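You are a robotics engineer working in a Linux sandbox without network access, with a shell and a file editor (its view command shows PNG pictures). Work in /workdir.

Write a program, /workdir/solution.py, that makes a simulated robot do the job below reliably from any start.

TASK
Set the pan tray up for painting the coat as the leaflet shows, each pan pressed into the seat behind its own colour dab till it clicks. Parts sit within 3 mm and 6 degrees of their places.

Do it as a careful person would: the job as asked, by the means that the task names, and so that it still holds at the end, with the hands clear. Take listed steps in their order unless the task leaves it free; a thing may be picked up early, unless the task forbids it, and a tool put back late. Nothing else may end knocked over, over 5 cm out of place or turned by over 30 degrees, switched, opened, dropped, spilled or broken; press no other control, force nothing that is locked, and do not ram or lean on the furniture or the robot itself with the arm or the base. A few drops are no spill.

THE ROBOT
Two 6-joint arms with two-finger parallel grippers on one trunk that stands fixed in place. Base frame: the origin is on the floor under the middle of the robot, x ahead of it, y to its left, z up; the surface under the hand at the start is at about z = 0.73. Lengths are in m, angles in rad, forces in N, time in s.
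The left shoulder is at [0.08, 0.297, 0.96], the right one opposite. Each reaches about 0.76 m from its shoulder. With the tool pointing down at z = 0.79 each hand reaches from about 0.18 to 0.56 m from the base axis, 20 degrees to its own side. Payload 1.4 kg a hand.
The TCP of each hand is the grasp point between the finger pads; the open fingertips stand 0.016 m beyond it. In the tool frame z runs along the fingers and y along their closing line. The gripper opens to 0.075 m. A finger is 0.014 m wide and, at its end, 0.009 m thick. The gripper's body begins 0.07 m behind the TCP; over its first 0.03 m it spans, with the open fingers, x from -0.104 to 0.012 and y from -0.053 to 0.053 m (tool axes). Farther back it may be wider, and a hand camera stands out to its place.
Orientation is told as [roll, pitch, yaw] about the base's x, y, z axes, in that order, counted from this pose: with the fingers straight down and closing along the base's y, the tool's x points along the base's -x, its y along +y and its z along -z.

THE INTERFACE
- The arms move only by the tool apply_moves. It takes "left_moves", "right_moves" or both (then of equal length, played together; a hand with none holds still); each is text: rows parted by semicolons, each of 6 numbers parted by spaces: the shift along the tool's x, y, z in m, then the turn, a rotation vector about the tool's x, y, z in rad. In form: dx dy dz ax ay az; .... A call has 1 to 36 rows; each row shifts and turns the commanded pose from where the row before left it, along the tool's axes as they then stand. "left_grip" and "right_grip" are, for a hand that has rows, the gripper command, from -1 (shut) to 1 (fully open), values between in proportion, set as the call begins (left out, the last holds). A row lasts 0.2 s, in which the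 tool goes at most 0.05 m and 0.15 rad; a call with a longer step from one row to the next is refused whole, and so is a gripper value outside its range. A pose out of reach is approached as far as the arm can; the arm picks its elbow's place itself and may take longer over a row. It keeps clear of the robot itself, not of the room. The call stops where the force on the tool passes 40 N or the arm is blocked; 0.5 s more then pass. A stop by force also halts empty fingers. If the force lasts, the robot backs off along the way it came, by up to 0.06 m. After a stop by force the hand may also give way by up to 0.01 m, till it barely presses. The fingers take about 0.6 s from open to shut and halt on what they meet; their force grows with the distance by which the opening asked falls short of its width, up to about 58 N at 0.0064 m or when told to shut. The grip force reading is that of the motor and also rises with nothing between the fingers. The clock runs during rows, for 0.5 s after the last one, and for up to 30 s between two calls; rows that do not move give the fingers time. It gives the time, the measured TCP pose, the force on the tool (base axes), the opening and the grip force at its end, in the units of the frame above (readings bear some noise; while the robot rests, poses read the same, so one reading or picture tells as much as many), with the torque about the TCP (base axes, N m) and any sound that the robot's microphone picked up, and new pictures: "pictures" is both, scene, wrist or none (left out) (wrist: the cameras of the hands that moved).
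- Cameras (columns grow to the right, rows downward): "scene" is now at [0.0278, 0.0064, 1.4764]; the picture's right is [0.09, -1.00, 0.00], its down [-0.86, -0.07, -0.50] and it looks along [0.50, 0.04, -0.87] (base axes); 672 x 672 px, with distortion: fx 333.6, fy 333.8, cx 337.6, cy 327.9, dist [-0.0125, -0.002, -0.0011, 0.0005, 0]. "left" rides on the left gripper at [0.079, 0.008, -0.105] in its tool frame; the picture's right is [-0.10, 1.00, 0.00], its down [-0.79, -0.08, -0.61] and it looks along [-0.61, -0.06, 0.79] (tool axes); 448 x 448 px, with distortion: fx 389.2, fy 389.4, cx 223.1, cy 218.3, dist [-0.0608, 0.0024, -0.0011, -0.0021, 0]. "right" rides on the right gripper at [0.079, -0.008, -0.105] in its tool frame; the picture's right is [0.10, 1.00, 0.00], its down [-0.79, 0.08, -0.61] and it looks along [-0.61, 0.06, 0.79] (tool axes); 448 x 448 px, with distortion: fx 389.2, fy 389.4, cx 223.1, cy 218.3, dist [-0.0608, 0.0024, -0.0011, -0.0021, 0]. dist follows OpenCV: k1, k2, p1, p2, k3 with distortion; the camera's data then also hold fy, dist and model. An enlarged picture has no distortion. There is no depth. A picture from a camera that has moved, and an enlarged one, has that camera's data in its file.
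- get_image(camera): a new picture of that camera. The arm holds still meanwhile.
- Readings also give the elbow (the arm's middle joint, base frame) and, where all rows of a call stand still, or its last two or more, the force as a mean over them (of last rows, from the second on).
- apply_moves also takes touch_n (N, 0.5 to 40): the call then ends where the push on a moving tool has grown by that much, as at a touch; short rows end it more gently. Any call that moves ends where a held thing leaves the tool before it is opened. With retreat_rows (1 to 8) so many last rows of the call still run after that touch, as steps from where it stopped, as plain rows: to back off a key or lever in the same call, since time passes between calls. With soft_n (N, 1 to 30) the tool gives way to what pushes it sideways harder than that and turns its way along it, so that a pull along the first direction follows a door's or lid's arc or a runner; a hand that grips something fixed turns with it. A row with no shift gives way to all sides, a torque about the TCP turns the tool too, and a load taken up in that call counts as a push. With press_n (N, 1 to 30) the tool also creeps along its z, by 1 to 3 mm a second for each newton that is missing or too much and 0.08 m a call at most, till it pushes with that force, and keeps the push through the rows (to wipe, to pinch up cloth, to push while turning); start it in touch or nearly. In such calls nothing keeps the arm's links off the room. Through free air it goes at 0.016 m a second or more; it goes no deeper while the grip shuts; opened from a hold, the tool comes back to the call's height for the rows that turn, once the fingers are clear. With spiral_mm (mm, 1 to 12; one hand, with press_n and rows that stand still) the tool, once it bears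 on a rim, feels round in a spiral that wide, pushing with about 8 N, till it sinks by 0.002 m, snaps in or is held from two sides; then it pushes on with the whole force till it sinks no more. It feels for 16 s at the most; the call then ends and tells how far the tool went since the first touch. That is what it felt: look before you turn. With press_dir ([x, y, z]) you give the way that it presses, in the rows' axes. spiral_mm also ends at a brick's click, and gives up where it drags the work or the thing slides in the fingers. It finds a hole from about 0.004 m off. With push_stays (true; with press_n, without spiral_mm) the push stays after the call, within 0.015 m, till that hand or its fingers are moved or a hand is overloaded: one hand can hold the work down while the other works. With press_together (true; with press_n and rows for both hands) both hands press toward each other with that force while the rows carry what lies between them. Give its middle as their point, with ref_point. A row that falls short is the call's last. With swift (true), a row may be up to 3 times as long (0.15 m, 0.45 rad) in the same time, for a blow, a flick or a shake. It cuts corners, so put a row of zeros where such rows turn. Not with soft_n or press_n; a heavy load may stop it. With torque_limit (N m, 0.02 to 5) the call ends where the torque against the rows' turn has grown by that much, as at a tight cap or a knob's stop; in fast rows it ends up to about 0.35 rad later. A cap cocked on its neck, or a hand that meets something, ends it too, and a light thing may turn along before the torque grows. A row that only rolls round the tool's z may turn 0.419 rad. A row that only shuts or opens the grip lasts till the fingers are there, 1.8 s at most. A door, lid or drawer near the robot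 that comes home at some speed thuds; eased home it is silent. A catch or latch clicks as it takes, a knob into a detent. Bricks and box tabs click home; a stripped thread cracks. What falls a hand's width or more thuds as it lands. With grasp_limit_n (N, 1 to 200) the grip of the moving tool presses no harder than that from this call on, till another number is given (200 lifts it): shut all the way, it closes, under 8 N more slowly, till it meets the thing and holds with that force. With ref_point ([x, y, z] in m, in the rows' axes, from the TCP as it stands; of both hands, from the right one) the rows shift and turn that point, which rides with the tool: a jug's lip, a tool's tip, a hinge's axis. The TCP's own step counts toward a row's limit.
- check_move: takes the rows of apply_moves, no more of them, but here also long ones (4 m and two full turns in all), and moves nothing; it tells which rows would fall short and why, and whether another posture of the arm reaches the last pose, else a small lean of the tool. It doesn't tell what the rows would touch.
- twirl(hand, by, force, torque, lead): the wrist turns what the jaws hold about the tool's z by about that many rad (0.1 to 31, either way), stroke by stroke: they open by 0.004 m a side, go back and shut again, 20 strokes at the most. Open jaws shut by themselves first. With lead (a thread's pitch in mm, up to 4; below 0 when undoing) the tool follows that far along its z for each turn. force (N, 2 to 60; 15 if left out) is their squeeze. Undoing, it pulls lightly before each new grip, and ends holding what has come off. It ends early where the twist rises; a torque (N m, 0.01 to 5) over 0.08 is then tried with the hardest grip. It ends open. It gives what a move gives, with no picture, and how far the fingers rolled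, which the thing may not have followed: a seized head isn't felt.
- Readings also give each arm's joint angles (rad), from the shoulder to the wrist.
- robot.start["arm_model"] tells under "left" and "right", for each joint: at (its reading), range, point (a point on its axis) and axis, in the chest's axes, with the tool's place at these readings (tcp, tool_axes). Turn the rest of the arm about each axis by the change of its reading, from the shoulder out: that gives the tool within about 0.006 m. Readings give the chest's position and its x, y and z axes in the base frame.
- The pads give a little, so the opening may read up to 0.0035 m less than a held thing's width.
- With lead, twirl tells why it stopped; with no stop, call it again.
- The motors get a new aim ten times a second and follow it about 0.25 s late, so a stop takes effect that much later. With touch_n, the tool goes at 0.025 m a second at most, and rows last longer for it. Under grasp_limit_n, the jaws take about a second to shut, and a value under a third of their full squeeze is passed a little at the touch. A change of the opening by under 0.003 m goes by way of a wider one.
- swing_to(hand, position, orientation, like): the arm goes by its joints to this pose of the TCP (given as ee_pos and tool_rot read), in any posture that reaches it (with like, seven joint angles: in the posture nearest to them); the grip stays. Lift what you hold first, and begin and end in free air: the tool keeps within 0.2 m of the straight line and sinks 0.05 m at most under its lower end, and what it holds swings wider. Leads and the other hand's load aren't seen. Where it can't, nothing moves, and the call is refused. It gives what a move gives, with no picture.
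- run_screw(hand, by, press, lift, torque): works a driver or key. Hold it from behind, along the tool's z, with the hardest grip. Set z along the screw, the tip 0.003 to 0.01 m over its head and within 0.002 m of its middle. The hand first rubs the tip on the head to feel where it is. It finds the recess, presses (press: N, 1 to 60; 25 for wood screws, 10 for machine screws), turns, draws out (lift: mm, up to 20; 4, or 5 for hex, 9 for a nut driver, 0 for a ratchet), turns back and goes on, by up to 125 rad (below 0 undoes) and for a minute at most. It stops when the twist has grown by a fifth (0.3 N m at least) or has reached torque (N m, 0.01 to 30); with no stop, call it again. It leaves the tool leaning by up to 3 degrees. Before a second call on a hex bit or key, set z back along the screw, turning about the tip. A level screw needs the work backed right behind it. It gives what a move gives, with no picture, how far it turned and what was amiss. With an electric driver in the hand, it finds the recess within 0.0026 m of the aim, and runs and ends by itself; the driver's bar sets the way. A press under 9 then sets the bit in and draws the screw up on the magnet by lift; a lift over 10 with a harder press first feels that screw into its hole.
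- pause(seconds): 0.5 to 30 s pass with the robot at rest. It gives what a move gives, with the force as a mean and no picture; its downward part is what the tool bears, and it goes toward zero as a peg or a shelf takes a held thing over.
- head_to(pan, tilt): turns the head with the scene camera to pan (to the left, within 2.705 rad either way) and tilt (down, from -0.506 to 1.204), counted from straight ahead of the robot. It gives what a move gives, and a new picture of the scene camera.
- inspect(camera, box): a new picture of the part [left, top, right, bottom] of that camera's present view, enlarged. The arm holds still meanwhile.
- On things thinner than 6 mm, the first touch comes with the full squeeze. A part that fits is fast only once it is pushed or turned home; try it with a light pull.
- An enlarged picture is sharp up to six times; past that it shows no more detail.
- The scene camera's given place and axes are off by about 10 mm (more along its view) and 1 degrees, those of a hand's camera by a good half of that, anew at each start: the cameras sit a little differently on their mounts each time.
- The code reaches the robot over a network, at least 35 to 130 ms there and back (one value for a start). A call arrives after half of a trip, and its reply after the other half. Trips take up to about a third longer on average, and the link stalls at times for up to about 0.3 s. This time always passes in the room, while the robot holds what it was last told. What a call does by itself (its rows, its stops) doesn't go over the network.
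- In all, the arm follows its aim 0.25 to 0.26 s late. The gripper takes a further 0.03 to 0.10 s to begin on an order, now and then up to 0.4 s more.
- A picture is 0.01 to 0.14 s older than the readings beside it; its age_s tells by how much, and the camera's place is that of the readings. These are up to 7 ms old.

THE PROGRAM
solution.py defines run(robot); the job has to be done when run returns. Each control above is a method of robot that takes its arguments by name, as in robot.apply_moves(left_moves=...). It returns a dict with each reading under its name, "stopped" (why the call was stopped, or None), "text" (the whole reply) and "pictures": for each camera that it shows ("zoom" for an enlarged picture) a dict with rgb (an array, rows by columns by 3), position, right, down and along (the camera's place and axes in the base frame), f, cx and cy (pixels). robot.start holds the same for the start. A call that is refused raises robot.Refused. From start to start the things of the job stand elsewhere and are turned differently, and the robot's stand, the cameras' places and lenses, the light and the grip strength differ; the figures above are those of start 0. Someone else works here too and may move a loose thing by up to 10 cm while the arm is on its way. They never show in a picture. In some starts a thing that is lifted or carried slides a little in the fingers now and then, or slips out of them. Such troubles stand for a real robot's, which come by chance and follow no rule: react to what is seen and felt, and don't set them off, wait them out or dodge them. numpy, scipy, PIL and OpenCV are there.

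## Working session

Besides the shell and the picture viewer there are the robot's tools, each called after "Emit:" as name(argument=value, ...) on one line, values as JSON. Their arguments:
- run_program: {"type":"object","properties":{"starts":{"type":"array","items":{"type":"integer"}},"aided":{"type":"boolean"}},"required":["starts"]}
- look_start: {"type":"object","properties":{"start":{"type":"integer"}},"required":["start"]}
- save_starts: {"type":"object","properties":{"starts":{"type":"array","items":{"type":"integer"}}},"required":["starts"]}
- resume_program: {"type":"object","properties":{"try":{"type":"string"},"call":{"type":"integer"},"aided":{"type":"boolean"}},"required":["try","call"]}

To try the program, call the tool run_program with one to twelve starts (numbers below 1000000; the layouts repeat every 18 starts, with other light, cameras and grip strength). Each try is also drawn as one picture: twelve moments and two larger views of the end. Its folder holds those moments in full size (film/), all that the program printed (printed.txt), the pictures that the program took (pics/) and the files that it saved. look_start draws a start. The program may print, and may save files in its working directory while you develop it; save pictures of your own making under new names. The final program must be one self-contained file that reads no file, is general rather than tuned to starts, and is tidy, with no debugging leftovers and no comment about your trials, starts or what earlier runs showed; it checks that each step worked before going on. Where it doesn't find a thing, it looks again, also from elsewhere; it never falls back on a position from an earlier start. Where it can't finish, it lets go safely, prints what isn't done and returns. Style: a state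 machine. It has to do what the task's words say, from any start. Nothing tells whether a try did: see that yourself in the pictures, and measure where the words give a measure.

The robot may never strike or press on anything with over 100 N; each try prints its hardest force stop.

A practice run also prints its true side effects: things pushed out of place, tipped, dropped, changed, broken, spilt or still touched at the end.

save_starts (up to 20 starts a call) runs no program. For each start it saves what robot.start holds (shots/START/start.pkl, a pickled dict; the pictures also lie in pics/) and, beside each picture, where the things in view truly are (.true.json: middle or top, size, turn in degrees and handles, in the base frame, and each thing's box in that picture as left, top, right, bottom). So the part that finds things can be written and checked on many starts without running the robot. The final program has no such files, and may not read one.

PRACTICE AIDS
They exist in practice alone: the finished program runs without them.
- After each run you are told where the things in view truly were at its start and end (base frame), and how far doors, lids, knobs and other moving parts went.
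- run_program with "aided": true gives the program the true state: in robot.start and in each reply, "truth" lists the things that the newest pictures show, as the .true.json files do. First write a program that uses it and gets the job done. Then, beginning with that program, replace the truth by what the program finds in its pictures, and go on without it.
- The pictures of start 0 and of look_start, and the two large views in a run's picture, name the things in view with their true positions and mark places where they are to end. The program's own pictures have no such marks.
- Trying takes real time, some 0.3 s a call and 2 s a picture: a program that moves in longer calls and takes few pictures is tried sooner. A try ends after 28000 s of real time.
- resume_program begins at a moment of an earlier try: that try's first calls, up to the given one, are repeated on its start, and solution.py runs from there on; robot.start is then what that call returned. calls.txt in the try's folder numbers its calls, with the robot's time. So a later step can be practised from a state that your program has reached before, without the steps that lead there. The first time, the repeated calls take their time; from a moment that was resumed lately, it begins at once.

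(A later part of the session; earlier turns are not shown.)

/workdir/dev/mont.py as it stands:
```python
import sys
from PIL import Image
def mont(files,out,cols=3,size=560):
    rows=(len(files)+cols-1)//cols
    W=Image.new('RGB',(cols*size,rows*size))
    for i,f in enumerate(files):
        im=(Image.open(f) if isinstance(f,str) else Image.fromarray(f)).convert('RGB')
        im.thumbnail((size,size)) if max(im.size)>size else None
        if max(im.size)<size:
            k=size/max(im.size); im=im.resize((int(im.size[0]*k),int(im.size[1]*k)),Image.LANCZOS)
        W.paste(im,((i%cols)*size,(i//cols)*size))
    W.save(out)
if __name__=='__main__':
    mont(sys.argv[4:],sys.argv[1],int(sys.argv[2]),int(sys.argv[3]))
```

```bash
cd /workdir; cat src/p5* src/p6*
```

```text
# ---------------------------------------------------------------------------------- the arms

SHOULDER, WRIST, LONGEST = np.array([60.0, 300, 960]), np.array([-44, 0, -166.3]), 512.0
CAMERA = np.array([79.0, 8, -105])
DOWN = np.diag([-1.0, 1, -1])
OPEN = 75.0
STILL = "0 0 0 0 0 0"


class Trouble(Exception):
    """A step did not work."""


def posture(side, T):
    """For a tool pose, or a stack: the arm's swing, its wrist's place out and up, and the wrist's angles."""
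    x, y, z = np.moveaxis(T[..., :3, :3], -2, 0)
    wrist = T[..., :3, 3] + T[..., :3, :3] @ WRIST - SHOULDER * (1, side, 1)
    swing = np.arctan2(wrist[..., 1:2], wrist[..., :1])
    ahead, aside = np.cos(swing) * x + np.sin(swing) * y, np.cos(swing) * y - np.sin(swing) * x
    pitch = np.arctan2(ahead[..., 2:], z[..., 2:]) % (2 * np.pi)
    first = np.cos(pitch) * ahead - np.sin(pitch) * z
    return np.concatenate([swing, norm(wrist[..., :2], axis=-1, keepdims=True) - 20 - 74 * np.sin(pitch),
                           wrist[..., 2:] - 74 * np.cos(pitch), pitch, -np.arcsin(aside[..., 2:].clip(-1, 1)),
                           np.arctan2(-first[..., 1:2], first[..., :1])], -1)


def tools_in(side, postures):
    """The tool poses of a stack of postures."""
    swing, out, up, pitch, yaw, roll = postures.T
    radius = out + 20 + 74 * np.sin(pitch)
    T = np.tile(np.eye(4), (len(postures), 1, 1))
    T[:, :3, :3] = (Rotation.from_euler("ZYX", np.c_[swing, pitch, yaw])
                    * Rotation.from_rotvec(np.outer(roll, Z))).as_matrix()
    T[:, :3, 3] = (np.c_[radius * np.cos(swing), radius * np.sin(swing), up + 74 * np.cos(pitch)]
                   + SHOULDER * (1, side, 1) - T[:, :3, :3] @ WRIST)
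    return T


def slack(postures):
    """How far postures are from the arm's nearest limit, in degrees or, for its stretch, in mm."""
    swing, out, up, pitch, yaw, roll = np.moveaxis(postures, -1, 0)
    stretch = np.hypot(out, up)
    bend = np.arccos(((stretch ** 2 - 264 ** 2 - 252.2 ** 2) / (2 * 264 * 252.2)).clip(-1, 1))
    shoulder = np.arctan2(out, up) - np.arctan2(252.2 * np.sin(bend), 264 + 252.2 * np.cos(bend))
    elbow = bend + 0.24
    left = [1.9 - abs(swing), 1.5 + shoulder, 3.0 - elbow, 1.53 - abs(pitch - shoulder - elbow),
            1.53 - abs(yaw), 2.05 - abs(roll)]
    return np.minimum(np.degrees(np.min(left, axis=0)), LONGEST - stretch)


def hand_cloud(opening):
    """Points over the hand in the tool frame, each with the room that it asks for."""
    points = []
    for z in (16, 12, 8, 3, -3, -9, -15, -24, -34, -45, -57, -70):
        back, thick = np.interp(-z, (-16, -8, 15, 70), (-7, -9, -28, -80)), np.interp(-z, (15, 70), (9, 29))
        points += [(x, side * (opening / 2 + out), z, max(0, -z / 20)) for side in (1, -1) for out in (0, thick)
                   for x in np.linspace(back, 7 if z > 10 else 8.5, 4)]
    points += [(x, y, z, 9) for z, half in ((-72, 53), (-105, 70)) for y in np.linspace(-half, half, 7)
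               for x in np.linspace(-102, 10, 6) if z > -100 or x in (-102, 10)]
    points += [(79, y, -105, 24) for y in (-8, 8)] + [(x, 0, -112, 22) for x in (30, 55)] + [(*WRIST, 50)]
    return np.array(points, float)


def clearance(obstacles, poses, cloud, enough):
    """For each of a stack of poses, how far the cloud that it carries stays from the obstacles, up to enough."""
    points = (poses[:, :3, :3] @ cloud[:, :3].T + poses[:, :3, 3:]).transpose(1, 2, 0).astype(np.float32)
    low, high = points.min(2) - cloud[:, 3] - enough, points.max(2) + cloud[:, 3] + enough
    least = np.full(len(poses), float(enough))
    for T, half, is_round in obstacles:
        extent = abs(T[:3, :3]) @ half
        near = ((low.T < T[:3, 3] + extent) & (high.T > T[:3, 3] - extent)).all(1)
        if near.any():
            back = inv(T).astype(np.float32)
            local = abs(np.tensordot(back[:3, :3], points[:, near], 1) + back[:3, 3, None, None])
            if is_round:
                local[0], local[1] = np.hypot(local[0], local[1]), 0
            beyond = local - np.float32(half)[:, None, None]
            distance = np.sqrt((beyond.clip(0) ** 2).sum(0)) + beyond.max(0).clip(None, 0)
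            least = np.minimum(least, (distance - cloud[near, 3:]).min(0))
    return least


class Arm:
    """One arm, with what its camera has taught about where the hand truly is."""

    def __init__(self, robot, name):
        self.robot, self.name = robot, name
        self.side = 1 if name == "left" else -1
        self.fixes = []                     # (posture, shift and turn from the read wrist to the true one)
        self.opening = OPEN                 # as last ordered
        self.lead = np.zeros(6)             # how far small moves have put the command ahead of the tool
        self.clicked = False
        self.note(robot.start)
        told = inv(self.read) @ View(robot.start["pictures"][name]).told
        self.mount = pose(CAMERA * (1, self.side, 1), told[:3, :3])
        self.rest = pose((220, 450 * self.side, 980), DOWN)

    def note(self, reply):
        turn = Rotation.from_euler("xyz", reply[self.name + "_tool_rot"]).as_matrix()
        self.read = pose(1000 * np.array(reply[self.name + "_ee_pos"]), turn @ DOWN)
        self.width = 1000 * reply[self.name + "_width"]
        self.clicked |= "snap" in str(reply.get("heard"))
        self.reply = reply

    def apart(self, T):
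        """How far the arm's posture at a pose is from that of each fix."""
        postures = np.reshape([fix[0] for fix in self.fixes], (-1, 6))
        return norm((postures - posture(self.side, T)) / (1, 250, 250, 1, 1, 2), axis=1)

    def error(self, T):
        weights = 1 / (self.apart(T) ** 2 + 0.02 ** 2) ** 2
        return weights @ [fix[1] for fix in self.fixes] / weights.sum() if self.fixes else np.zeros(6)

    @property
    def tool(self):
        return self.true_for(self.read)

    def true_for(self, reading):
        return moved(reading @ pose(WRIST), self.error(reading)) @ pose(-WRIST)

    def reading_for(self, T):
        reading = T
        for _ in range(3):
            reading = moved(T @ pose(WRIST), -self.error(reading)) @ pose(-WRIST)
        return reading

    def learn(self, tool):
        """Notes where the tool truly is now."""
        self.fixes = [fix for fix, apart in zip(self.fixes, self.apart(self.read)) if apart > 0.15]
        self.fixes.append((posture(self.side, self.read), gap(self.read @ pose(WRIST), tool @ pose(WRIST))))

    def postures(self, tools):
        """The postures for true tool poses, allowing for the arm's usual error."""
        shift = np.median([fix[1][:3] for fix in self.fixes], axis=0) if self.fixes else np.zeros(3)
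        return posture(self.side, pose(-shift) @ tools)

    def order(self, rows, opening=None, **options):
        if opening is not None:
            options[self.name + "_grip"] = float(2 * opening / OPEN - 1)
            self.opening = opening
        self.note(self.robot.apply_moves(**{self.name + "_moves": ";".join(rows)}, **options))
        return self.reply

    def rows_through(self, readings, stride):
        rows, here = [], self.read
        for there in readings:
            step = gap(pose(), inv(here) @ there)
            count = int(max(norm(step[:3]) / stride, norm(step[3:]) / 7)) + 1
            for k in range(count):
                shift = pose(turn=-step[3:] * k / count)[:3, :3] @ step[:3] / count
                rows.append(" ".join(f"{value:.6f}" for value in np.r_[shift / 1000, np.radians(step[3:] / count)]))
            here = there
        return rows

    def follow(self, path, stride=35, opening=None):
        """Takes the tool through a list of true poses."""
        rows = self.rows_through([self.reading_for(T) for T in path], stride)
        self.lead = np.zeros(6)
        for first in range(0, len(rows), 35):
            if self.order(rows[first:first + 35] + [STILL], opening)["stopped"]:
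                raise Trouble(f"the {self.name} arm was stopped: {self.reply['stopped']}")
            opening = None

    def nudge(self, by):
        """A small move. What the soft joints leave undone of it adds to the command's lead."""
        before, lead = self.tool, self.lead
        self.follow([moved(before, by)], 10)
        self.lead = lead + by - gap(before, self.tool)

    def relax(self):
        """Takes the command's lead back, so that the hand bears on nothing."""
        if norm(self.lead[:3]) > 4:
            self.follow([moved(self.tool, -self.lead)], 10)

    def steer(self, T, across, upright):
        """Takes the tool to a nearby pose, and mends what the joints' friction leaves undone."""
        for step in range(14):
            miss = gap(self.tool, T)
            if norm(miss[:2]) < across and abs(miss[2]) < upright and norm(miss[3:]) < 1.2:
                return
            if norm(self.lead[:3]) > 18:
                break
            self.nudge(miss * (0.55 if norm(miss[:3]) < 5 else 0.9))
            across, upright = across + 0.03 * step, upright + 0.03 * step
        if norm(gap(self.tool, T)[:3]) > 4:
            raise Trouble(f"the {self.name} hand does not get to its aim")

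    def sink(self, T, lead, force):
        """Lowers the tool along the plumb line of a pose till something clicks or bears it."""
        for _ in range(30):
            bears = -self.lead[2] > lead or self.reply[self.name + "_contact_force"][2] > force
            if self.clicked or bears:
                return
            by = 0.55 * gap(self.tool, T)
            by[2] = -2.0 if self.lead[2] > -9 else -3.0
            self.nudge(by)

    def grip(self, opening, **options):
        self.order([STILL], opening, **options)

    def reaches(self, T):
        postures = np.linspace(posture(self.side, self.read), posture(self.side, self.reading_for(T)), 6)
        rows = self.rows_through(tools_in(self.side, postures[1:]), 150)
        return len(rows) > 36 or "fall short" not in self.robot.check_move(**{self.name + "_moves": ";".join(rows)})["text"]

    def route(self, goal, obstacles, cloud, margin):
        """The lowest way that keeps a cloud of points clear, to a pose at or above a goal."""
        start, aim = self.read, self.reading_for(goal)
        ends = posture(self.side, np.array([start, aim]))
        turn = np.degrees(abs(ends[1] - ends[0])[[0, 3, 4, 5]].max())
        part = np.linspace(0, 1, int(max(norm(gap(start, aim)[:3]) / 22, turn / 6)) + 2)
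        slope = start[2, 3] + part * (aim[2, 3] - start[2, 3])
        best = None
        for lift, pull in itertools.product(range(0, 161, 8), (0, 60, -50, 130)):
            postures = np.linspace(*ends, len(part))
            postures[:, 1] -= pull * np.sin(np.pi * part)
            postures[:, 2] += np.maximum(slope, slope.min() + lift) - tools_in(self.side, postures)[:, 2, 3]
            postures[:, 1] = np.minimum(postures[:, 1], np.sqrt(LONGEST ** 2 - postures[:, 2] ** 2))
            path = np.array([self.true_for(T) for T in tools_in(self.side, postures)])
            room = min(clearance(obstacles, path, cloud, margin).min(), margin + 2 + 2 * slack(postures)[1:].min())
            if best is None or room > best[0] + 1:
                best = room, list(path)
            if room >= margin:
                break
        room, path = best
        if room < 0:
            raise Trouble(f"the {self.name} arm has no free way")
        lower = np.array([raised(goal, height) for height in np.linspace(path[-1][2, 3] - goal[2, 3], 0, 20)])
        clear = np.cumprod(clearance(obstacles, lower, cloud, margin) >= room).sum()
        return path + list(lower[1:clear][-1:])

    def see(self):
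        return View(self.robot.get_image(camera=self.name)["pictures"][self.name], self.tool @ self.mount)


# ---------------------------------------------------------------------------------- planning

PLAYS = (1.8, 2.8, 4, 6)                    # how far each finger may open to let go
RELAY_COST = 4.0


class Holds:
    """The ways to pinch a shape: tool poses in its frame, widths, and the cost of a scant pinch."""

    def __init__(self, shape, face, axes):
        pad = np.array([(x, 0, z) for x in np.arange(-6.5, 7) for z in np.arange(-7.5, 16)])
        found = []
        for (axis, extra), angle, depth in itertools.product(axes, range(0, 360, 10), np.arange(-6, 10, 1.25)):
            H = spin(Z, 90 * axis[0]) @ spin(Y, angle) @ pose(Z * (depth - 16))
            area = (abs(apply(H, pad)) <= face).all(1).sum()
            if area > 25:
                found.append((H, 2 * shape.half @ axis, extra + 2 * np.log(250 / area)))
        self.poses, self.widths, self.costs = (np.array(column) for column in zip(*found))


HOLDS = {PAN: Holds(PAN, PAN.half, [(Y, 0), (X, 0.5)]), REST: Holds(REST, REST.half, [(Y, 0), (X, 1.5)]),
         DIPPER: Holds(DIPPER, (4, 19, 15), [(Y, 0)]), DISH: Holds(DISH, (4, 26, 9), [(Y, 0)]),
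         BRUSH: Holds(BRUSH, (40, 5, 3), [(Y, 0)])}


class Leg:
    """One carry of a part: with this arm and hold, from one pose of the part to another."""

    def __init__(self, cost, arm, part, index, start, play, end, last):
        self.cost, self.arm, self.last = cost, arm, last
        self.hold, self.width = HOLDS[part.shape].poses[index], HOLDS[part.shape].widths[index]
        self.start, self.end = start, end
        self.opening = min(self.width + 2 * play, OPEN)


def efforts(arm, shape, T, obstacles, play):
    """For each hold of a shape at a pose: its cost, and the look-alike pose that suits it best."""
    holds = HOLDS[shape]
    alike = T @ np.array(shape.same)
    tools = alike[:, None] @ holds.poses
    room = slack(arm.postures(tools)).clip(-1)
    lean, eye = 180 - tilt(tools), tools[..., 2, :3] @ CAMERA
    cost = 10 * np.exp(-room / 6) + (lean / 25) ** 2 + ((90 - eye).clip(0) / 40) ** 2
    cost[(room < 0) | (lean > 62)] = np.inf
    for width in np.unique(holds.widths):
        live = np.isfinite(cost) & (holds.widths == width)
        if live.any():
            clear = clearance(obstacles, tools[live], hand_cloud(width + 2 * play), 7).clip(0)
            cost[live] += np.where(clear > 0.8, 4 * np.exp(-clear / 1.5), np.inf)
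    return cost.min(0), alike[cost.argmin(0)]


def picks(arm, part, T, obstacles):
    """For each hold: the cost of taking a part up, its look-alike pose and each finger's play."""
    (wide, starts), (narrow, others) = (efforts(arm, part.shape, T, obstacles, play) for play in (7, 3.5))
    tight = narrow + 1.5 < wide
    cost = np.where(tight, narrow + 1.5, wide) + HOLDS[part.shape].costs
    starts = np.where(tight[:, None, None], others, starts)
    for failed_arm, tool in part.failed:
        if failed_arm is arm:
            cost += 3 * (np.sum((starts @ HOLDS[part.shape].poses)[:, :3, :3] * tool[:3, :3], axis=(1, 2)) > 2.95)
    return cost, starts, np.where(tight, 3.5, 7)


def free_spots(world, part, obstacles):
    """Roomy places on the mat, handy for both arms."""
    spots = np.array([world.mat @ pose((x, y, 0)) for x in range(-150, 136, 15) for y in range(-320, 321, 20)])
    standing = [(T, np.add(half, Z * 40), is_round) for T, half, is_round in obstacles[2:]]
    room = clearance(standing, spots, np.array([[0, 0, 0, part.shape.half.max()]]), 30)
    merit = room - 0.06 * norm(spots[:, :2, 3] - (380, 0), axis=1)
    chosen = []
    for k in np.argsort(-merit):
        if room[k] > 6 and len(chosen) < 7 and all(norm(spots[k] - other) > 60 for other in chosen):
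            chosen.append(spots[k])
    return chosen


def plan_leg(world, arms, part):
    """The best next carry: home if one hold serves well for that, else to a spot on the mat."""
    obstacles = world.obstacles(but=part)
    taking = [picks(arm, part, part.T, obstacles) for arm in arms]
    seating = [efforts(arm, part.shape, part.goal, obstacles, PLAYS[0]) for arm in arms]

    def best(putting, extra, last):
        totals = [take[0] + put[0] * (2 if last else 1) + extra for take, put in zip(taking, putting)]
        a, k = np.unravel_index(np.argmin(totals), np.shape(totals))
        return Leg(totals[a][k], arms[a], part, k, taking[a][1][k], taking[a][2][k], putting[a][1][k], last)

    legs = [best(seating, 0, True)]
    least = min((HOLDS[part.shape].costs + 2 * cost).min() for cost, _ in seating)
    if legs[0].cost > min(cost.min() for cost, _, _ in taking) + least + RELAY_COST + 2 * part.relays:
        for spot, yaw in itertools.product(free_spots(world, part, obstacles), range(0, 180, 180 if part.shape.round else 30)):
            T = spot @ pose(Z * part.shape.half[2], Z * yaw)
            putting = [efforts(arm, part.shape, T, obstacles, 7) for arm in arms]
            onward = min((put[0] + HOLDS[part.shape].costs + 2 * seat[0]).min() for put, seat in zip(putting, seating))
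            legs.append(best(putting, onward + RELAY_COST + 2 * part.relays, False))
    leg = min(legs, key=lambda leg: leg.cost)
    return leg if np.isfinite(leg.cost) else None
```

```bash
cd /workdir; cat src/p7*; cat dev/hook.py dev/x1.py
```

```text
# ----------------------------------------------------------------------------- the state machine

HEAD_AIMS = [(0.0, 1.05), (-0.15, 0.95), (0.15, 1.15)]
TRIES = 8                                   # mishaps with one part before it is given up
SEARCH = [(0, 0), (0, 0), (1.5, 0), (-1.5, 0), (0, 1.5), (0, -1.5)]     # where a part is offered to its seat


class Job:
    """Each state does one step, checks it, and gives the next state."""

    def __init__(self, robot):
        self.robot = robot
        self.arms = [Arm(robot, "left"), Arm(robot, "right")]
        self.world = self.part = self.leg = self.arm = self.scene = None
        self.mend = pose()                  # takes the scene camera's told pose to its true one
        self.grip = None                    # the pose of the held part in the tool frame
        self.offers = 0                     # how often the held part has missed its seat
        self.mishaps = 0                    # since the last step that went well

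    def run(self):
        state = self.start
        while state:
            try:
                state = state()
            except (Trouble, self.robot.Refused) as trouble:
                print(f"{self.part.name if self.part else 'Looking'}: {trouble}")
                self.mishaps += 1
                state = self.recover if self.world and self.mishaps < 2 * TRIES else self.finish

    # States.

    def start(self):
        """Swings the arms out of the way, and finds the tray, the leaflet and the colour dabs."""
        for arm in self.arms:
            arm.follow([arm.rest])
        for pan, down in HEAD_AIMS:
            self.scene = View(self.robot.head_to(pan=pan, tilt=down)["pictures"]["scene"])
            rough = find_tray(self.scene)
            if rough is None:
                continue
            views = self.zooms(rough)
            seen = refine_tray(views, rough)
            if seen is None:
                continue
            tray = pose((*seen[:2, 3], MAT_TOP), Z * gap(pose(), seen)[5])
            self.mend = tray @ inv(seen)
            for view in views + [self.scene]:
                view.camera = self.mend @ view.told
                take_light(view, tray)
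            self.world = World(tray, find_leaflet(views, tray), read_dabs(views[0], tray))
            self.world.search(views)
            return self.choose
        return self.finish

    def survey(self):
        """Looks over the table again with the arms out of the way."""
        self.park()
        views = self.zooms(self.world.mat)
        self.world.follow_tray(views)
        self.world.search(views)
        return self.choose

    def choose(self):
        """Takes the leaflet's next step, and plans how to carry its part."""
        if not all(arm.fixes for arm in self.arms):
            return self.calibrate
        self.part = next((part for part in self.world.parts if not part.home and part.tries < TRIES), None)
        if self.part is None:
            return self.finish
        if self.part.T is None:
            self.part.tries += 1
            return self.survey
        self.leg = plan_leg(self.world, self.arms, self.part)
        if self.leg is None:
            self.part.tries += 3
            raise Trouble("no hand can get hold of it")
        self.arm = self.leg.arm
        self.park(but=self.arm)
        return self.approach

    def calibrate(self):
        """Measures an arm's camera mount against its fingers, and the arm against the tray."""
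        arm = self.arm = next(arm for arm in self.arms[::-1] if not arm.fixes)
        self.park(but=arm)
        x, y, _ = self.world.tray[:3, 3]
        self.travel(pose((min(x - 50, 440), y + 20 * arm.side, MAT_TOP + 90), DOWN), OPEN)
        view = arm.see()
        arm.mount = find_mount(view, arm.mount, arm.width)
        view.camera = arm.tool @ arm.mount
        self.take_bearing(view, reach=50)
        return self.choose

    def approach(self):
        """Brings the hand over the part and finds the part there."""
        self.travel(raised(self.leg.start @ self.leg.hold, 38), self.leg.opening)
        self.spot(wide=True)
        return self.grasp

    def grasp(self):
        """Lowers the fingers round the part and shuts them."""
        arm, part, leg = self.arm, self.part, self.leg
        aim = likest(part.shape, part.T, leg.start) @ leg.hold
        tips = apply(aim, np.array([(7, 0, 16), (-7, 0, 16)]))[:, 2].min()
        arm.steer(raised(aim, apply(part.T, part.bulk)[:, 2].max() + 6 - tips), 2, 4)
        self.spot(wide=False)
        leg.start = likest(part.shape, part.T, leg.start)
        arm.steer(leg.start @ leg.hold, 1.5, 0.9)
        planned = inv(leg.hold)
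        grip = moved(planned, gap(planned, inv(arm.tool) @ leg.start) * (1, 0, 1, 0, 1, 0))
        arm.grip(0)
        if abs(arm.width - leg.width + 1.5) > 4:
            raise Trouble("the fingers did not close on it")
        self.grip, part.T, self.offers, arm.clicked = grip, None, 0, False
        return self.carry

    def carry(self):
        arm, leg = self.arm, self.leg
        arm.follow([raised(arm.tool, 18)], stride=6)
        self.feel(arm.see())
        self.travel(leg.end @ inv(self.grip))
        return self.line_up if leg.last else self.set_down

    def line_up(self):
        """Steers the part to just over its seat, by pictures that show both."""
        arm, part, leg = self.arm, self.part, self.leg
        over = raised(leg.end, part.depth + 5)
        for look in range(4):
            view = arm.see()
            self.feel(view)
            self.take_bearing(view, reach=20)
            miss = gap(arm.tool @ self.grip, over)
            if norm(miss[:2]) < 2.5 and abs(miss[2]) < 4.5 and norm(miss[3:]) < 2.5:
                break
            arm.steer(over @ inv(self.grip), 1.2, 3)
        return self.press

    def press(self):
        """Lowers the part into its seat and presses it till it clicks."""
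        arm, part, leg = self.arm, self.part, self.leg
        aim = leg.end @ inv(self.grip)
        aside = aim[:3, :2] @ SEARCH[self.offers] * (1, 1, 0)
        arm.sink(pose(aside) @ aim, 20, 12)
        sunk = gap(aim, arm.tool)[2] < part.depth / 2
        if sunk and not arm.clicked and part.shape is PAN:
            arm.sink(pose(aside) @ aim, 32, 20)
        arm.relax()
        if arm.clicked or sunk and part.shape is not PAN:
            return self.release
        self.offers += 1
        if self.offers == len(SEARCH):
            raise Trouble("it does not go into its seat")
        arm.follow([raised(arm.tool, 8)], stride=6)
        return self.line_up

    def set_down(self):
        """Stands the part on the mat."""
        arm, part, leg = self.arm, self.part, self.leg
        self.feel(arm.see())
        arm.steer(raised(leg.end, 6) @ inv(self.grip), 3, 3)
        arm.sink(leg.end @ inv(self.grip), 12, 8)
        arm.relax()
        part.relays += 1
        return self.release

    def release(self):
        """Opens the fingers as far as there is room, and draws them up clear of the part."""
        arm, part, leg = self.arm, self.part, self.leg
        obstacles = self.world.obstacles()
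        part.T, part.clicked, self.grip = arm.tool @ self.grip, arm.clicked and leg.last, None
        room = [clearance(obstacles, raised(arm.tool, 2)[None], hand_cloud(leg.width + 2 * play), 2)[0]
                for play in PLAYS]
        arm.grip(leg.width + 2 * max(play for play, left in zip(PLAYS, room) if left >= min(room[0], 1.5)))
        self.withdraw()
        return self.check

    def check(self):
        """Sees whether the part stays where it was put."""
        arm, part, leg = self.arm, self.part, self.leg
        view = arm.see()
        if leg.last:
            self.take_bearing(view, reach=20)
        view.hide(self.things(but=part) + [(self.world.tray, RIMS)] * leg.last)
        T, support, _ = fit([view], part.look, part.T, (3, 3, 3, 4, 4, 4), reaches=(8, 5, 3, 2, 1.5))
        off = part.off_goal(T)
        part.home = part.clicked or leg.last and support > 0.5 and norm(off[:3]) < 2.6 and norm(off[3:]) < 5
        if part.home:
            part.T, self.mishaps = part.goal, 0
        elif leg.last or support < 0.5:
            part.T = None
            raise Trouble("it does not sit where it was put")
        else:
            part.T = self.world.laid(part, T)
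        return self.choose

    def recover(self):
        """Frees the hand after a mishap: what it still holds goes back to where it was taken from."""
        arm, part, leg = self.arm, self.part, self.leg
        if part:
            part.tries += 1
        if arm is None:
            return self.survey
        arm.relax()
        if self.grip is not None and arm.width > leg.width - 5:
            arm.follow([raised(arm.tool, 18)], stride=6)
            leg.end, leg.last = leg.start, False
            self.travel(leg.end @ inv(self.grip))
            return self.set_down
        self.grip = None
        if arm.opening == 0 and arm.width > 3:
            arm.grip(arm.width + 7)
        self.withdraw()
        return self.survey

    def finish(self):
        """Clears the hands away and tells what is left undone."""
        if self.world is None:
            print("Not done: the tray was not found.")
            return None
        self.park()
        for part in self.world.parts:
            if not part.home:
                print(f"Not done: {part.name} is not in its place.")
        return None

    # Helpers.

    def zooms(self, mat):
        """Enlarged pictures of the scene camera that together show the table."""
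        views = []
        for spot in ((0, 160, 0), (30, -290, 0)):
            middle = self.scene.project(apply(mat, np.array([spot])))[0].clip(135, self.scene.size - 135)
            box = [int(edge) for edge in np.r_[middle - 135, middle + 135]]
            views.append(View(self.robot.inspect(camera="scene", box=box)["pictures"]["zoom"]))
            views[-1].camera = self.mend @ views[-1].told
        return views

    def park(self, but=None):
        for arm in self.arms:
            if arm is not but and norm(arm.tool[:3, 3] - arm.rest[:3, 3]) > 40:
                arm.follow(arm.route(arm.rest, self.world.obstacles(), hand_cloud(arm.width), 18))

    def travel(self, goal, opening=None):
        """Takes the hand, and what it holds, to a pose or as near over it as is safe."""
        arm = self.arm
        if self.grip is None:
            cloud, margin = np.r_[hand_cloud(arm.width), hand_cloud(opening)], 18
        else:
            cloud, margin = np.r_[hand_cloud(arm.width), np.insert(apply(self.grip, self.part.bulk), 3, 0, axis=1)], 12
        arm.follow(arm.route(goal, self.world.obstacles(), cloud, margin), opening=opening)

    def withdraw(self):
        """Draws the hand straight up from between the parts."""
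        arm = self.arm
        low = arm.tool
        for _ in range(8):
            if arm.tool[2, 3] > low[2, 3] + 9:
                break
            arm.nudge(0.55 * gap(arm.tool, low) * (1, 1, 0, 1, 1, 1) + (0, 0, 4, 0, 0, 0))
        arm.follow([raised(low, 30)], stride=8)

    def things(self, but=None):
        """The hand and the parts, as (pose, shape)."""
        arm = self.arm
        found = [(arm.tool, hand_shape(arm.width))]
        found += [(part.T, part.shape) for part in self.world.parts if part.T is not None and part is not but]
        if self.grip is not None and self.part is not but:
            found.append((arm.tool @ self.grip, self.part.shape))
        return found

    def take_bearing(self, view, reach):
        """Learns from the tray in a picture where the hand truly is."""
        arm, world = self.arm, self.world
        view.hide(self.things())
        T, support, _ = locate(view, TRAY, world.tray, (15, 15, 10, 3, 3, 1), reach)
        T, support, _ = fit([view], TRAY, T, (10, 10, 8, 3, 3, 3), reaches=(8, 5, 3, 2, 1.5, 1.5))
        if support < 0.55:
            raise Trouble("the hand's camera does not make out the tray")
        arm.learn(world.tray @ inv(T) @ arm.tool)
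        view.camera = arm.tool @ arm.mount

    def spot(self, wide):
        """Finds the part under the hand, and learns from it where the hand truly is."""
        arm, part = self.arm, self.part
        view = arm.see()
        view.hide(self.things(but=part))
        if wide:
            seen, support, _ = locate(view, part.look, part.T, (10, 10, 6, 1.5, 1.5, 6), 28)
        else:
            seen, support, _ = fit([view], part.look, part.T, (2, 2, 2, 0.7, 0.7, 2))
        if support < 0.5:
            part.T = None
            raise Trouble("it is not where it was")
        part.T = self.world.laid(part, pose((*part.T[:2, 3], 0), seen[:3, :3]))
        arm.learn(part.T @ inv(seen) @ arm.tool)

    def feel(self, view):
        """Measures how the held part sits in the fingers."""
        arm = self.arm
        if arm.width < self.leg.width - 5:
            raise Trouble("it has slipped from the fingers")
        view.hide(self.things(but=self.part))
        seen, support, _ = fit([view], self.part.look, arm.tool @ self.grip, (0.7, 0.7, 0.7, 1, 1, 1))
        self.grip = inv(arm.tool) @ seen


def run(robot):
    Job(robot).run()


# ======================= development hook =======================
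import pickle, time, traceback, os
np.set_printoptions(suppress=True, linewidth=200, precision=2)
LOG = []; TRACE = []; JOB = [None]; PIC = [0]; T0 = time.time()
def say(*a):
    TRACE.append(f"[{len(LOG)} t{next((l[2]['time_s'] for l in LOG[::-1] if 'time_s' in l[2]),0)}] " + ' '.join(str(x) for x in a))
class Proxy:
    def __init__(s, robot): s._r = robot; s.start = robot.start; s.Refused = robot.Refused
    def __getattr__(s, name):
        def call(**k):
            r = getattr(s._r, name)(**k)
            light = dict(r); light['pictures'] = {c: {a: b for a, b in p.items() if a != 'rgb'} for c, p in r.get('pictures', {}).items()}
            LOG.append((name, k, light))
            if r.get('pictures'): PIC[0] = len(LOG)
            extra = [l for l in r.get('text', '').split('\n') if l.strip() and not any(l.startswith(p) for p in ('time_s', 'left', 'right', 'chest', 'head pan', 'stopped'))]
            if name == 'apply_moves' and (r.get('stopped') or 'press_n' in k or 'touch_n' in k or 'heard' in r.get('text', '') or any('short' in l for l in extra)):
                arm = 'left' if 'left_moves' in k else 'right'
                say('  MOVE', {a: b for a, b in k.items() if 'moves' not in a and a != 'press_dir'}, 'F', r[arm + '_contact_force'], 'w', r[arm + '_width'], (r.get('stopped') or '')[:110], ' | '.join(extra)[:400])
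            return r
        return call
def overlay(view, items, name):
    k = 2; im = cv2.resize(np.uint8(255 * (view.rgb / 255.) ** 0.7), None, fx=k, fy=k, interpolation=cv2.INTER_CUBIC)
    cols = [(255, 0, 0), (0, 200, 0), (0, 120, 255), (255, 0, 255), (255, 160, 0)]
    for j, (shape, T) in enumerate(items):
        for u, w in view.outline(shape, T)[1]:
            cv2.circle(im, (int(((u + .5) * k - .5) * 16), int(((w + .5) * k - .5) * 16)), 18, cols[j % 5], -1, cv2.LINE_AA, 4)
    cv2.imwrite(f'ov_{PIC[0]:04d}_{name}.jpg', im[..., ::-1], [cv2.IMWRITE_JPEG_QUALITY, 85])
LASTFIT = []; _fit = fit
def fit(views, shape, *a, **k):
    r = _fit(views, shape, *a, **k); LASTFIT.append((views[0], shape, r)); return r
SNAP = []
def snap(job, name):
    w = job.world
    SNAP.append(dict(name=name, call=len(LOG), pic=PIC[0], grip=job.grip, part=w.parts.index(job.part) if job.part else None,
                     arm=job.arm.name if job.arm else None, tool=job.arm.tool if job.arm else None, mount=job.arm.mount if job.arm else None,
                     width=job.arm.width if job.arm else None, Ts=[p.T for p in w.parts] if w else None, homes=[p.home for p in w.parts] if w else None,
                     leg=None if job.leg is None else {k: v for k, v in vars(job.leg).items() if k != 'arm'}))
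def wrap(name):
    f = getattr(Job, name)
    def g(job, *a, **k):
        LASTFIT.clear(); before = job.grip; tb = job.arm.tool if job.arm else None; snap(job, 'in ' + name)
        try:
            return f(job, *a, **k)
        finally:
            try: report(job, name, before, tb)
            except Exception: say('report failed', traceback.format_exc()[-300:])
            snap(job, name)
    setattr(Job, name, g)
def report(job, name, before, tb):
    arm, part, leg = job.arm, job.part, job.leg
    best = lambda shape: max((x for x in LASTFIT if x[1] is part.look), key=lambda x: x[2][1], default=None)
    if name in ('start', 'survey') and job.world:
        say(name, 'tray', job.world.tray[:2, 3], 'missing', [p.name for p in job.world.parts if p.T is None])
        for j, v in enumerate({id(x[0]): x[0] for x in LASTFIT if x[0] is not job.scene}.values()):
            overlay(v, [(p.shape, p.T) for p in job.world.parts if p.T is not None] + [(TRAY, job.world.tray), (LEAFLET, job.world.leaflet)], f'{name}{j}')
    elif name == 'choose' and part and leg and part.T is not None:
        a, b = leg.start @ leg.hold, leg.end @ leg.hold
        say(f"== {part.name} at {part.T[:3,3].round(0)} tilt {tilt(part.T):.0f}: {leg.arm.name} c{leg.cost:.1f} w{leg.width:.0f}/{leg.opening:.0f} lean {180-tilt(a):.0f} slack {slack(posture(leg.arm.side,a)):.0f},{slack(posture(leg.arm.side,b)):.0f}", '' if leg.last else f'via {leg.end[:3,3].round(0)}')
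    elif name == 'take_bearing':
        b = [x for x in LASTFIT if x[1] is TRAY][-1]
        say('  bearing', f'{b[2][1]:.2f}', 'd', gap(tb, arm.tool), 'err', arm.error(arm.read).round(1), '' if job.grip is None else f'off {part.off_goal(arm.tool @ job.grip)}')
        overlay(b[0], [(TRAY, job.world.tray)], 'tray')
    elif name == 'spot':
        b = best(part.shape)
        say('  spot', f'{b[2][1]:.2f}', 'sd', b[2][2], 'd', gap(tb, arm.tool).round(1), 'err', arm.error(arm.read).round(1))
        overlay(b[0], [(part.look, b[2][0])], 'spot')
    elif name == 'feel' and LASTFIT:
        b = best(part.shape)
        say('  feel', f'{b[2][1]:.2f}', 'w', round(arm.width, 1), 'sd', b[2][2], 'grip-plan', gap(inv(leg.hold), job.grip) if job.grip is not None else None)
        overlay(b[0], [(part.look, b[2][0])], 'feel')
    elif name == 'check':
        b = best(part.shape)
        if b and part.T is not None:
            pass
        if b:
            say('  check', f'{b[2][1]:.2f}', 'off', part.off_goal(b[2][0]), 'home', part.home); overlay(b[0], [(part.look, b[2][0])], 'check')
    elif name == 'calibrate':
        say('  mount', arm.mount[:3, 3] - CAMERA * (1, arm.side, 1))
    elif name == 'press' and job.grip is not None:
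        say('  pressed: off', part.off_goal(arm.tool @ job.grip), 'clicked', arm.clicked, 'offers', job.offers)
    else:
        say(' ', name)
for _n in ('start', 'survey', 'seek', 'choose', 'take_bearing', 'spot', 'feel', 'check', 'calibrate', 'press', 'recover', 'finish', 'review'):
    if hasattr(Job, _n): wrap(_n)
_sink = Arm.sink
def sink(arm, T, *a):
    n = len(LOG); _sink(arm, T, *a); say('  sink', len(LOG) - n, 'miss', gap(T, arm.tool), 'lead', arm.lead.round(1), 'Fz', arm.reply[arm.name + '_contact_force'][2])
Arm.sink = sink
_print = print
def print(*a): say('PRINT', *a); _print(f'[{len(LOG)}]', *a)
def run(robot):
    job = Job(Proxy(robot))
    try:
        if 'prepare' in globals(): prepare(job)
        job.run()
    except Exception:
        print(traceback.format_exc())
    finally:
        open('trace.txt', 'w').write('\n'.join(TRACE))
        w = job.world
        pickle.dump(dict(log=LOG, snap=SNAP, tray=w and w.tray, leaflet=w and w.leaflet, tones=w and [p.tone for p in w.parts], mend=job.mend), open('log.pkl', 'wb'))
        _print('real', round(time.time() - T0), 'calls', len(LOG), 'sim', LOG[-1][2].get('time_s'))
def prepare(job):
    f=Job.choose
    def g(j):
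        for i,p in enumerate(j.world.parts):
            if i not in (0,1,3,5,11,12,13,14): p.tries=99
        return f(j)
    Job.choose=g
```

```bash
cd /workdir; ls dev runs runs/* | head -100; cat dev/data.py dev/lib.py dev/t1.py dev/t5.py dev/t7.py
```

```text
dev:
ba.py
c10.py
c3.py
c4.py
c5.py
c6.py
c7.py
c8.py
c9.py
cal1.pkl
cal1.py
cal2.py
calib.py
cams.pkl
data.py
e1.py
e2.py
e3.py
e4.py
explib.py
geo0.py
hook.py
jt.py
kin.py
kin0.py
lib.py
mont.py
mv.py
names.py
t1.py
t10.py
t11.py
t2.py
t3.py
t4.py
t5.py
t6.py
t7.py
t8.py
t9.py
truth.json
truth2.json
vis0.py
x1.py
x2.py
x3.py
xbase.py

runs:
002_start0
003_start0
004_start0
004_start1
004_start2
004_start3
004_start4
004_start5
004_start6
004_start7
004_start8
005_start10
005_start11
005_start12
005_start13
005_start14
005_start15
005_start16
005_start17
005_start9
006_start0
007_start12
008_start0
009_start0
010_start0
011_start0
012_start0
013_start0
014_start0
014_start12
014_start2
014_start6

runs/002_start0:
calls.txt
film
film.png
pics
printed.txt
solution.py

runs/003_start0:
calls.txt
film
film.png
log.pkl
pics
printed.txt
solution.py

from lib import *
_c={}
def loadc(run):
    if run not in _c: _c[run]=load(run)
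    return _c[run]
def worldof(D,s):
    w=World(D['tray'],D['leaflet'],D['tones'][:10])
    for p,T,h in zip(w.parts,s['Ts'],s['homes']): p.T=T;p.home=h
    return w
def cases(pattern,name):
    "yields (run, snap before, snap after, view factory, world)"
    for d in sorted(glob.glob('/workdir/runs/'+pattern)):
        run=d.split('/')[-1]
        try: D=loadc(run)
        except Exception: continue
        S=D['snap']
        for i,s in enumerate(S):
            if s['name']=='in '+name:
                a=next(t for t in S[i:] if t['name']==name)
                yield run,s,a,D
def viewof(run,s,a,D,but=None,tool=None,held=True):
    w=worldof(D,s);tool=s['tool'] if tool is None else tool
    v=runview(run,a['pic'],tool@a['mount'],D)
    th=[(tool,hand_shape(s['width']))]+[(p.T,p.shape) for i,p in enumerate(w.parts) if p.T is not None and i!=but]
    if s['grip'] is not None and but!=s['part']: th.append((tool@s['grip'],w.parts[s['part']].shape))
    v.hide(th);take_light(v,w.mat)
    return v,w
import glob,pickle,json,sys,time
for _f in sorted(glob.glob('/workdir/src/p[0-9]*.py')): exec(compile(open(_f).read(),_f,'exec'))
sys.path.insert(0,'/workdir/dev')
from mont import mont
np.set_printoptions(suppress=True,linewidth=200,precision=2)
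def load(run): return pickle.load(open(glob.glob(f'/workdir/runs/{run}/log.pkl')[0],'rb'))
def draw(view,items,k=2,gamma=0.7,crop=None):
    im=cv2.resize(np.uint8(255*(view.rgb/255.)**gamma),None,fx=k,fy=k,interpolation=cv2.INTER_CUBIC)
    cols=[(255,0,0),(0,200,0),(0,120,255),(255,0,255),(255,160,0)]
    for j,(shape,T) in enumerate(items):
        for u,w in view.outline(shape,T)[1]:
            cv2.circle(im,(int(((u+.5)*k-.5)*16),int(((w+.5)*k-.5)*16)),18,cols[j%5],-1,cv2.LINE_AA,4)
    if crop is not None:
        u,w=(np.array(crop[:2])*k).astype(int);r=int(crop[2]*k)
        im=cv2.copyMakeBorder(im,r,r,r,r,0)[max(w,0):max(w,0)+2*r,max(u,0):max(u,0)+2*r]
    return im
def ortho(view,T,ext,res=0.1,grid=5,gamma=0.6):
    "picture rectified onto the plane z=0 of pose T"
    A,B=np.meshgrid(np.arange(ext[0],ext[1],res),np.arange(ext[2],ext[3],res))
    im=view.sample(view.project(apply(T,np.stack([A,B,0*A],-1).reshape(-1,3))).reshape(*A.shape,2),view.rgb)
    im=np.uint8(255*(im/255.)**gamma).copy();o=im.copy()
    for x in np.arange(np.ceil(ext[0]/grid)*grid,ext[1],grid): cv2.line(o,(int(round((x-ext[0])/res)),0),(int(round((x-ext[0])/res)),9999),(255,0,0) if x==0 else (0,200,255),1)
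    for x in np.arange(np.ceil(ext[2]/grid)*grid,ext[3],grid): cv2.line(o,(0,int(round((x-ext[2])/res))),(9999,int(round((x-ext[2])/res))),(255,0,0) if x==0 else (0,200,255),1)
    return cv2.addWeighted(im,.55,o,.45,0)
def stack(ims,out):
    w=max(i.shape[1] for i in ims)
    cv2.imwrite(out,np.vstack([cv2.copyMakeBorder(i,0,4,0,w-i.shape[1],0) for i in ims])[...,::-1])
def runview(run,call,camera=None,D=None):
    D=D or load(run);r=D['log'][call-1][2];name=list(r['pictures'])[0];p=dict(r['pictures'][name])
    k=sum(len(l[2]['pictures']) for l in D['log'][:call-1])
    f=sorted((f for f in glob.glob(f'/workdir/runs/{run}/pics/*.png') if '/000_' not in f),key=lambda f:int(f.split('/')[-1].split('_')[0]))[k];p['rgb']=cv2.imread(f)[...,::-1].copy()
    return View(p,camera)
from c4 import *
cams=pickle.load(open('cams.pkl','rb'))
NAMES=['white','lemon yellow','chestnut orange','crimson red','rose pink','violet','ultramarine blue','olive green','umber brown','black']
def truename(i,p): return NAMES[i]+' pan' if i<10 else ['steel dipper','steel dipper','mixing dish','black brush rest','blue sable brush','yellow sable brush'][i-10]
def truthpose(t):
    return pose(np.array(t['centre'])*1000,Z*(90 if 'sable' in t['name'] else t['yaw']+90))
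def world_for(s):
    log,tr=survey(s);TR=pose(np.r_[np.array(tr['pan tray'][0]['centre'][:2])*1000,738])
    vs=[View(log[i][2]['pictures']['zoom'],cams[s]) for i in (3,4)]
    w=World(TR,find_leaflet(vs,TR),[WHITE]*10);take_light(vs[0],TR);w=World(TR,w.leaflet,read_dabs(vs[0],TR))
    return log,tr,vs,w
if __name__=='__main__':
  ims=[]
  for s in map(int,sys.argv[1:]):
    t0=time.time();log,tr,vs,w=world_for(s)
    v0=View(log[2][2]['pictures']['scene']);T=find_tray(v0);t1=time.time()
    w.search(vs)
    L=inv(w.tray)@w.leaflet
    out=f'{s} t {t1-t0:.1f} {time.time()-t1:.1f} tray {None if T is None else gap(w.tray,T).round(0)} leaf {L[:3,3].round(0)} {Rotation.from_matrix(L[:3,:3]).as_euler("xyz",degrees=True).round(0)}'
    errs=[]
    for i,p in enumerate(w.parts):
        if p.T is None: out+=f'\n    MISSING {p.name}';continue
        t=min(tr[truename(i,p)],key=lambda t:norm(truthpose(t)[:3,3]-p.T[:3,3]));g=gap(likest(p.shape,truthpose(t),p.T),p.T);tt=t['tilt']%90
        errs.append(norm(g[:3]))
        if norm(g[:3])>3 or abs(g[5])>5 or abs(tilt(p.T)-tt)>3: out+=f'\n    {p.name} {g.round(1)} tilt {tilt(p.T):.0f} true {tt}'
    print(out,'max',np.round(max(errs),1),flush=True)
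    pickle.dump((w.tray,w.leaflet,[p.T for p in w.parts]),open(f'/tmp/world{s}.pkl','wb'))
    ims+=[draw(v,[(p.shape,p.T) for p in w.parts if p.T is not None]+[(LEAFLET,w.leaflet)]) for v in vs]
  mont(ims[:4],'/tmp/a.png',2,800)
from t1 import *
class FR: pass
def true_world(s):
    log,tr=survey(s);TR=pose(np.r_[np.array(tr['pan tray'][0]['centre'][:2])*1000,738])
    _,leaf,Ts=pickle.load(open(f'/tmp/world{s}.pkl','rb'))
    w=World(TR,leaf,[WHITE]*10)
    for i,p in enumerate(w.parts):
        t=tr[truename(i,p)][1 if i==11 else 0];p.T=truthpose(t)
        if 3<t['tilt']<60:
            tips=pose(p.T[:3,3])@TIPS@pose(turn=p.T[:3,:3]);tips=tips[abs(tilt(tips)-t['tilt'])<2.1];p.T=tips[w.rise(p,tips).argmin()]
    r=FR();r.start=log[0][2]
    return w,[Arm(r,'left'),Arm(r,'right')]
def desc(leg):
    a,b=leg.start@leg.hold,leg.end@leg.hold
    return f"{leg.arm.name[0]} c{leg.cost:.1f} w{leg.width:.0f}/{leg.opening:.0f} lean {180-tilt(a):.0f} slack {slack(posture(leg.arm.side,a)):.0f},{slack(posture(leg.arm.side,b)):.0f}"+('' if leg.last else f' via {leg.end[:2,3].round(0)}')
if __name__=='__main__':
  for s in map(int,sys.argv[1:]):
    w,arms=true_world(s);print('L',s,w.tray[:2,3]);t0=time.time();out=[]
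    for i,p in enumerate(w.parts):
        o=f'{i}:'
        for k in range(3):
            leg=plan_leg(w,arms,p)
            if leg is None: o+=f' NONE {p.T[:3,3]}';break
            o+=' ['+desc(leg)+']';p.T=leg.end;p.relays+=1
            if leg.last: break
        p.T=p.goal
        if 'via' in o or 'NONE' in o or leg.cost>7 or len(sys.argv)==2: print('  ',o,flush=True)
    print('  t',round(time.time()-t0,1))
from data import *
rng=np.random.default_rng(0);n=0;t0=time.time();bad=0;tot=0;sups=[]
for run,s,a,D in cases(sys.argv[1],'take_bearing'):
    if '12' in run and s['call']>20: continue
    n+=1
    if n%int(sys.argv[2]): continue
    v,w=viewof(run,s,a,D)
    sp=np.array((10,10,6,1.7,1.7,1.7))
    T,sup,_=locate(v,TRAY,w.tray,sp);res=[(T,sup)]
    tool=w.tray@inv(T)@s['tool']
    for k in range(2):
        t2=moved(tool,rng.uniform(-1,1,6)*(16,16,9,2.7,2.7,2.7))
        v2,_=viewof(run,s,a,D,tool=t2);T2,sup2,_=locate(v2,TRAY,w.tray,sp)
        res.append((w.tray@inv(T2)@t2,sup2))
    res[0]=(tool,sup);best=max(res,key=lambda r:r[1]);sups.append(best[1])
    errs=[norm(gap(best[0],r[0])[:3]) for r in res];tot+=3;bad+=sum(e>1 for e in errs)
    if max(errs)>1 or best[1]<0.75: print(run,a['pic'],'d',gap(s['tool'],best[0]).round(1),np.round([r[1] for r in res],2),np.round(errs,1),flush=True)
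print(bad,tot,'t',(time.time()-t0)/tot,np.percentile(sups,[0,5,25,50,100]))
```

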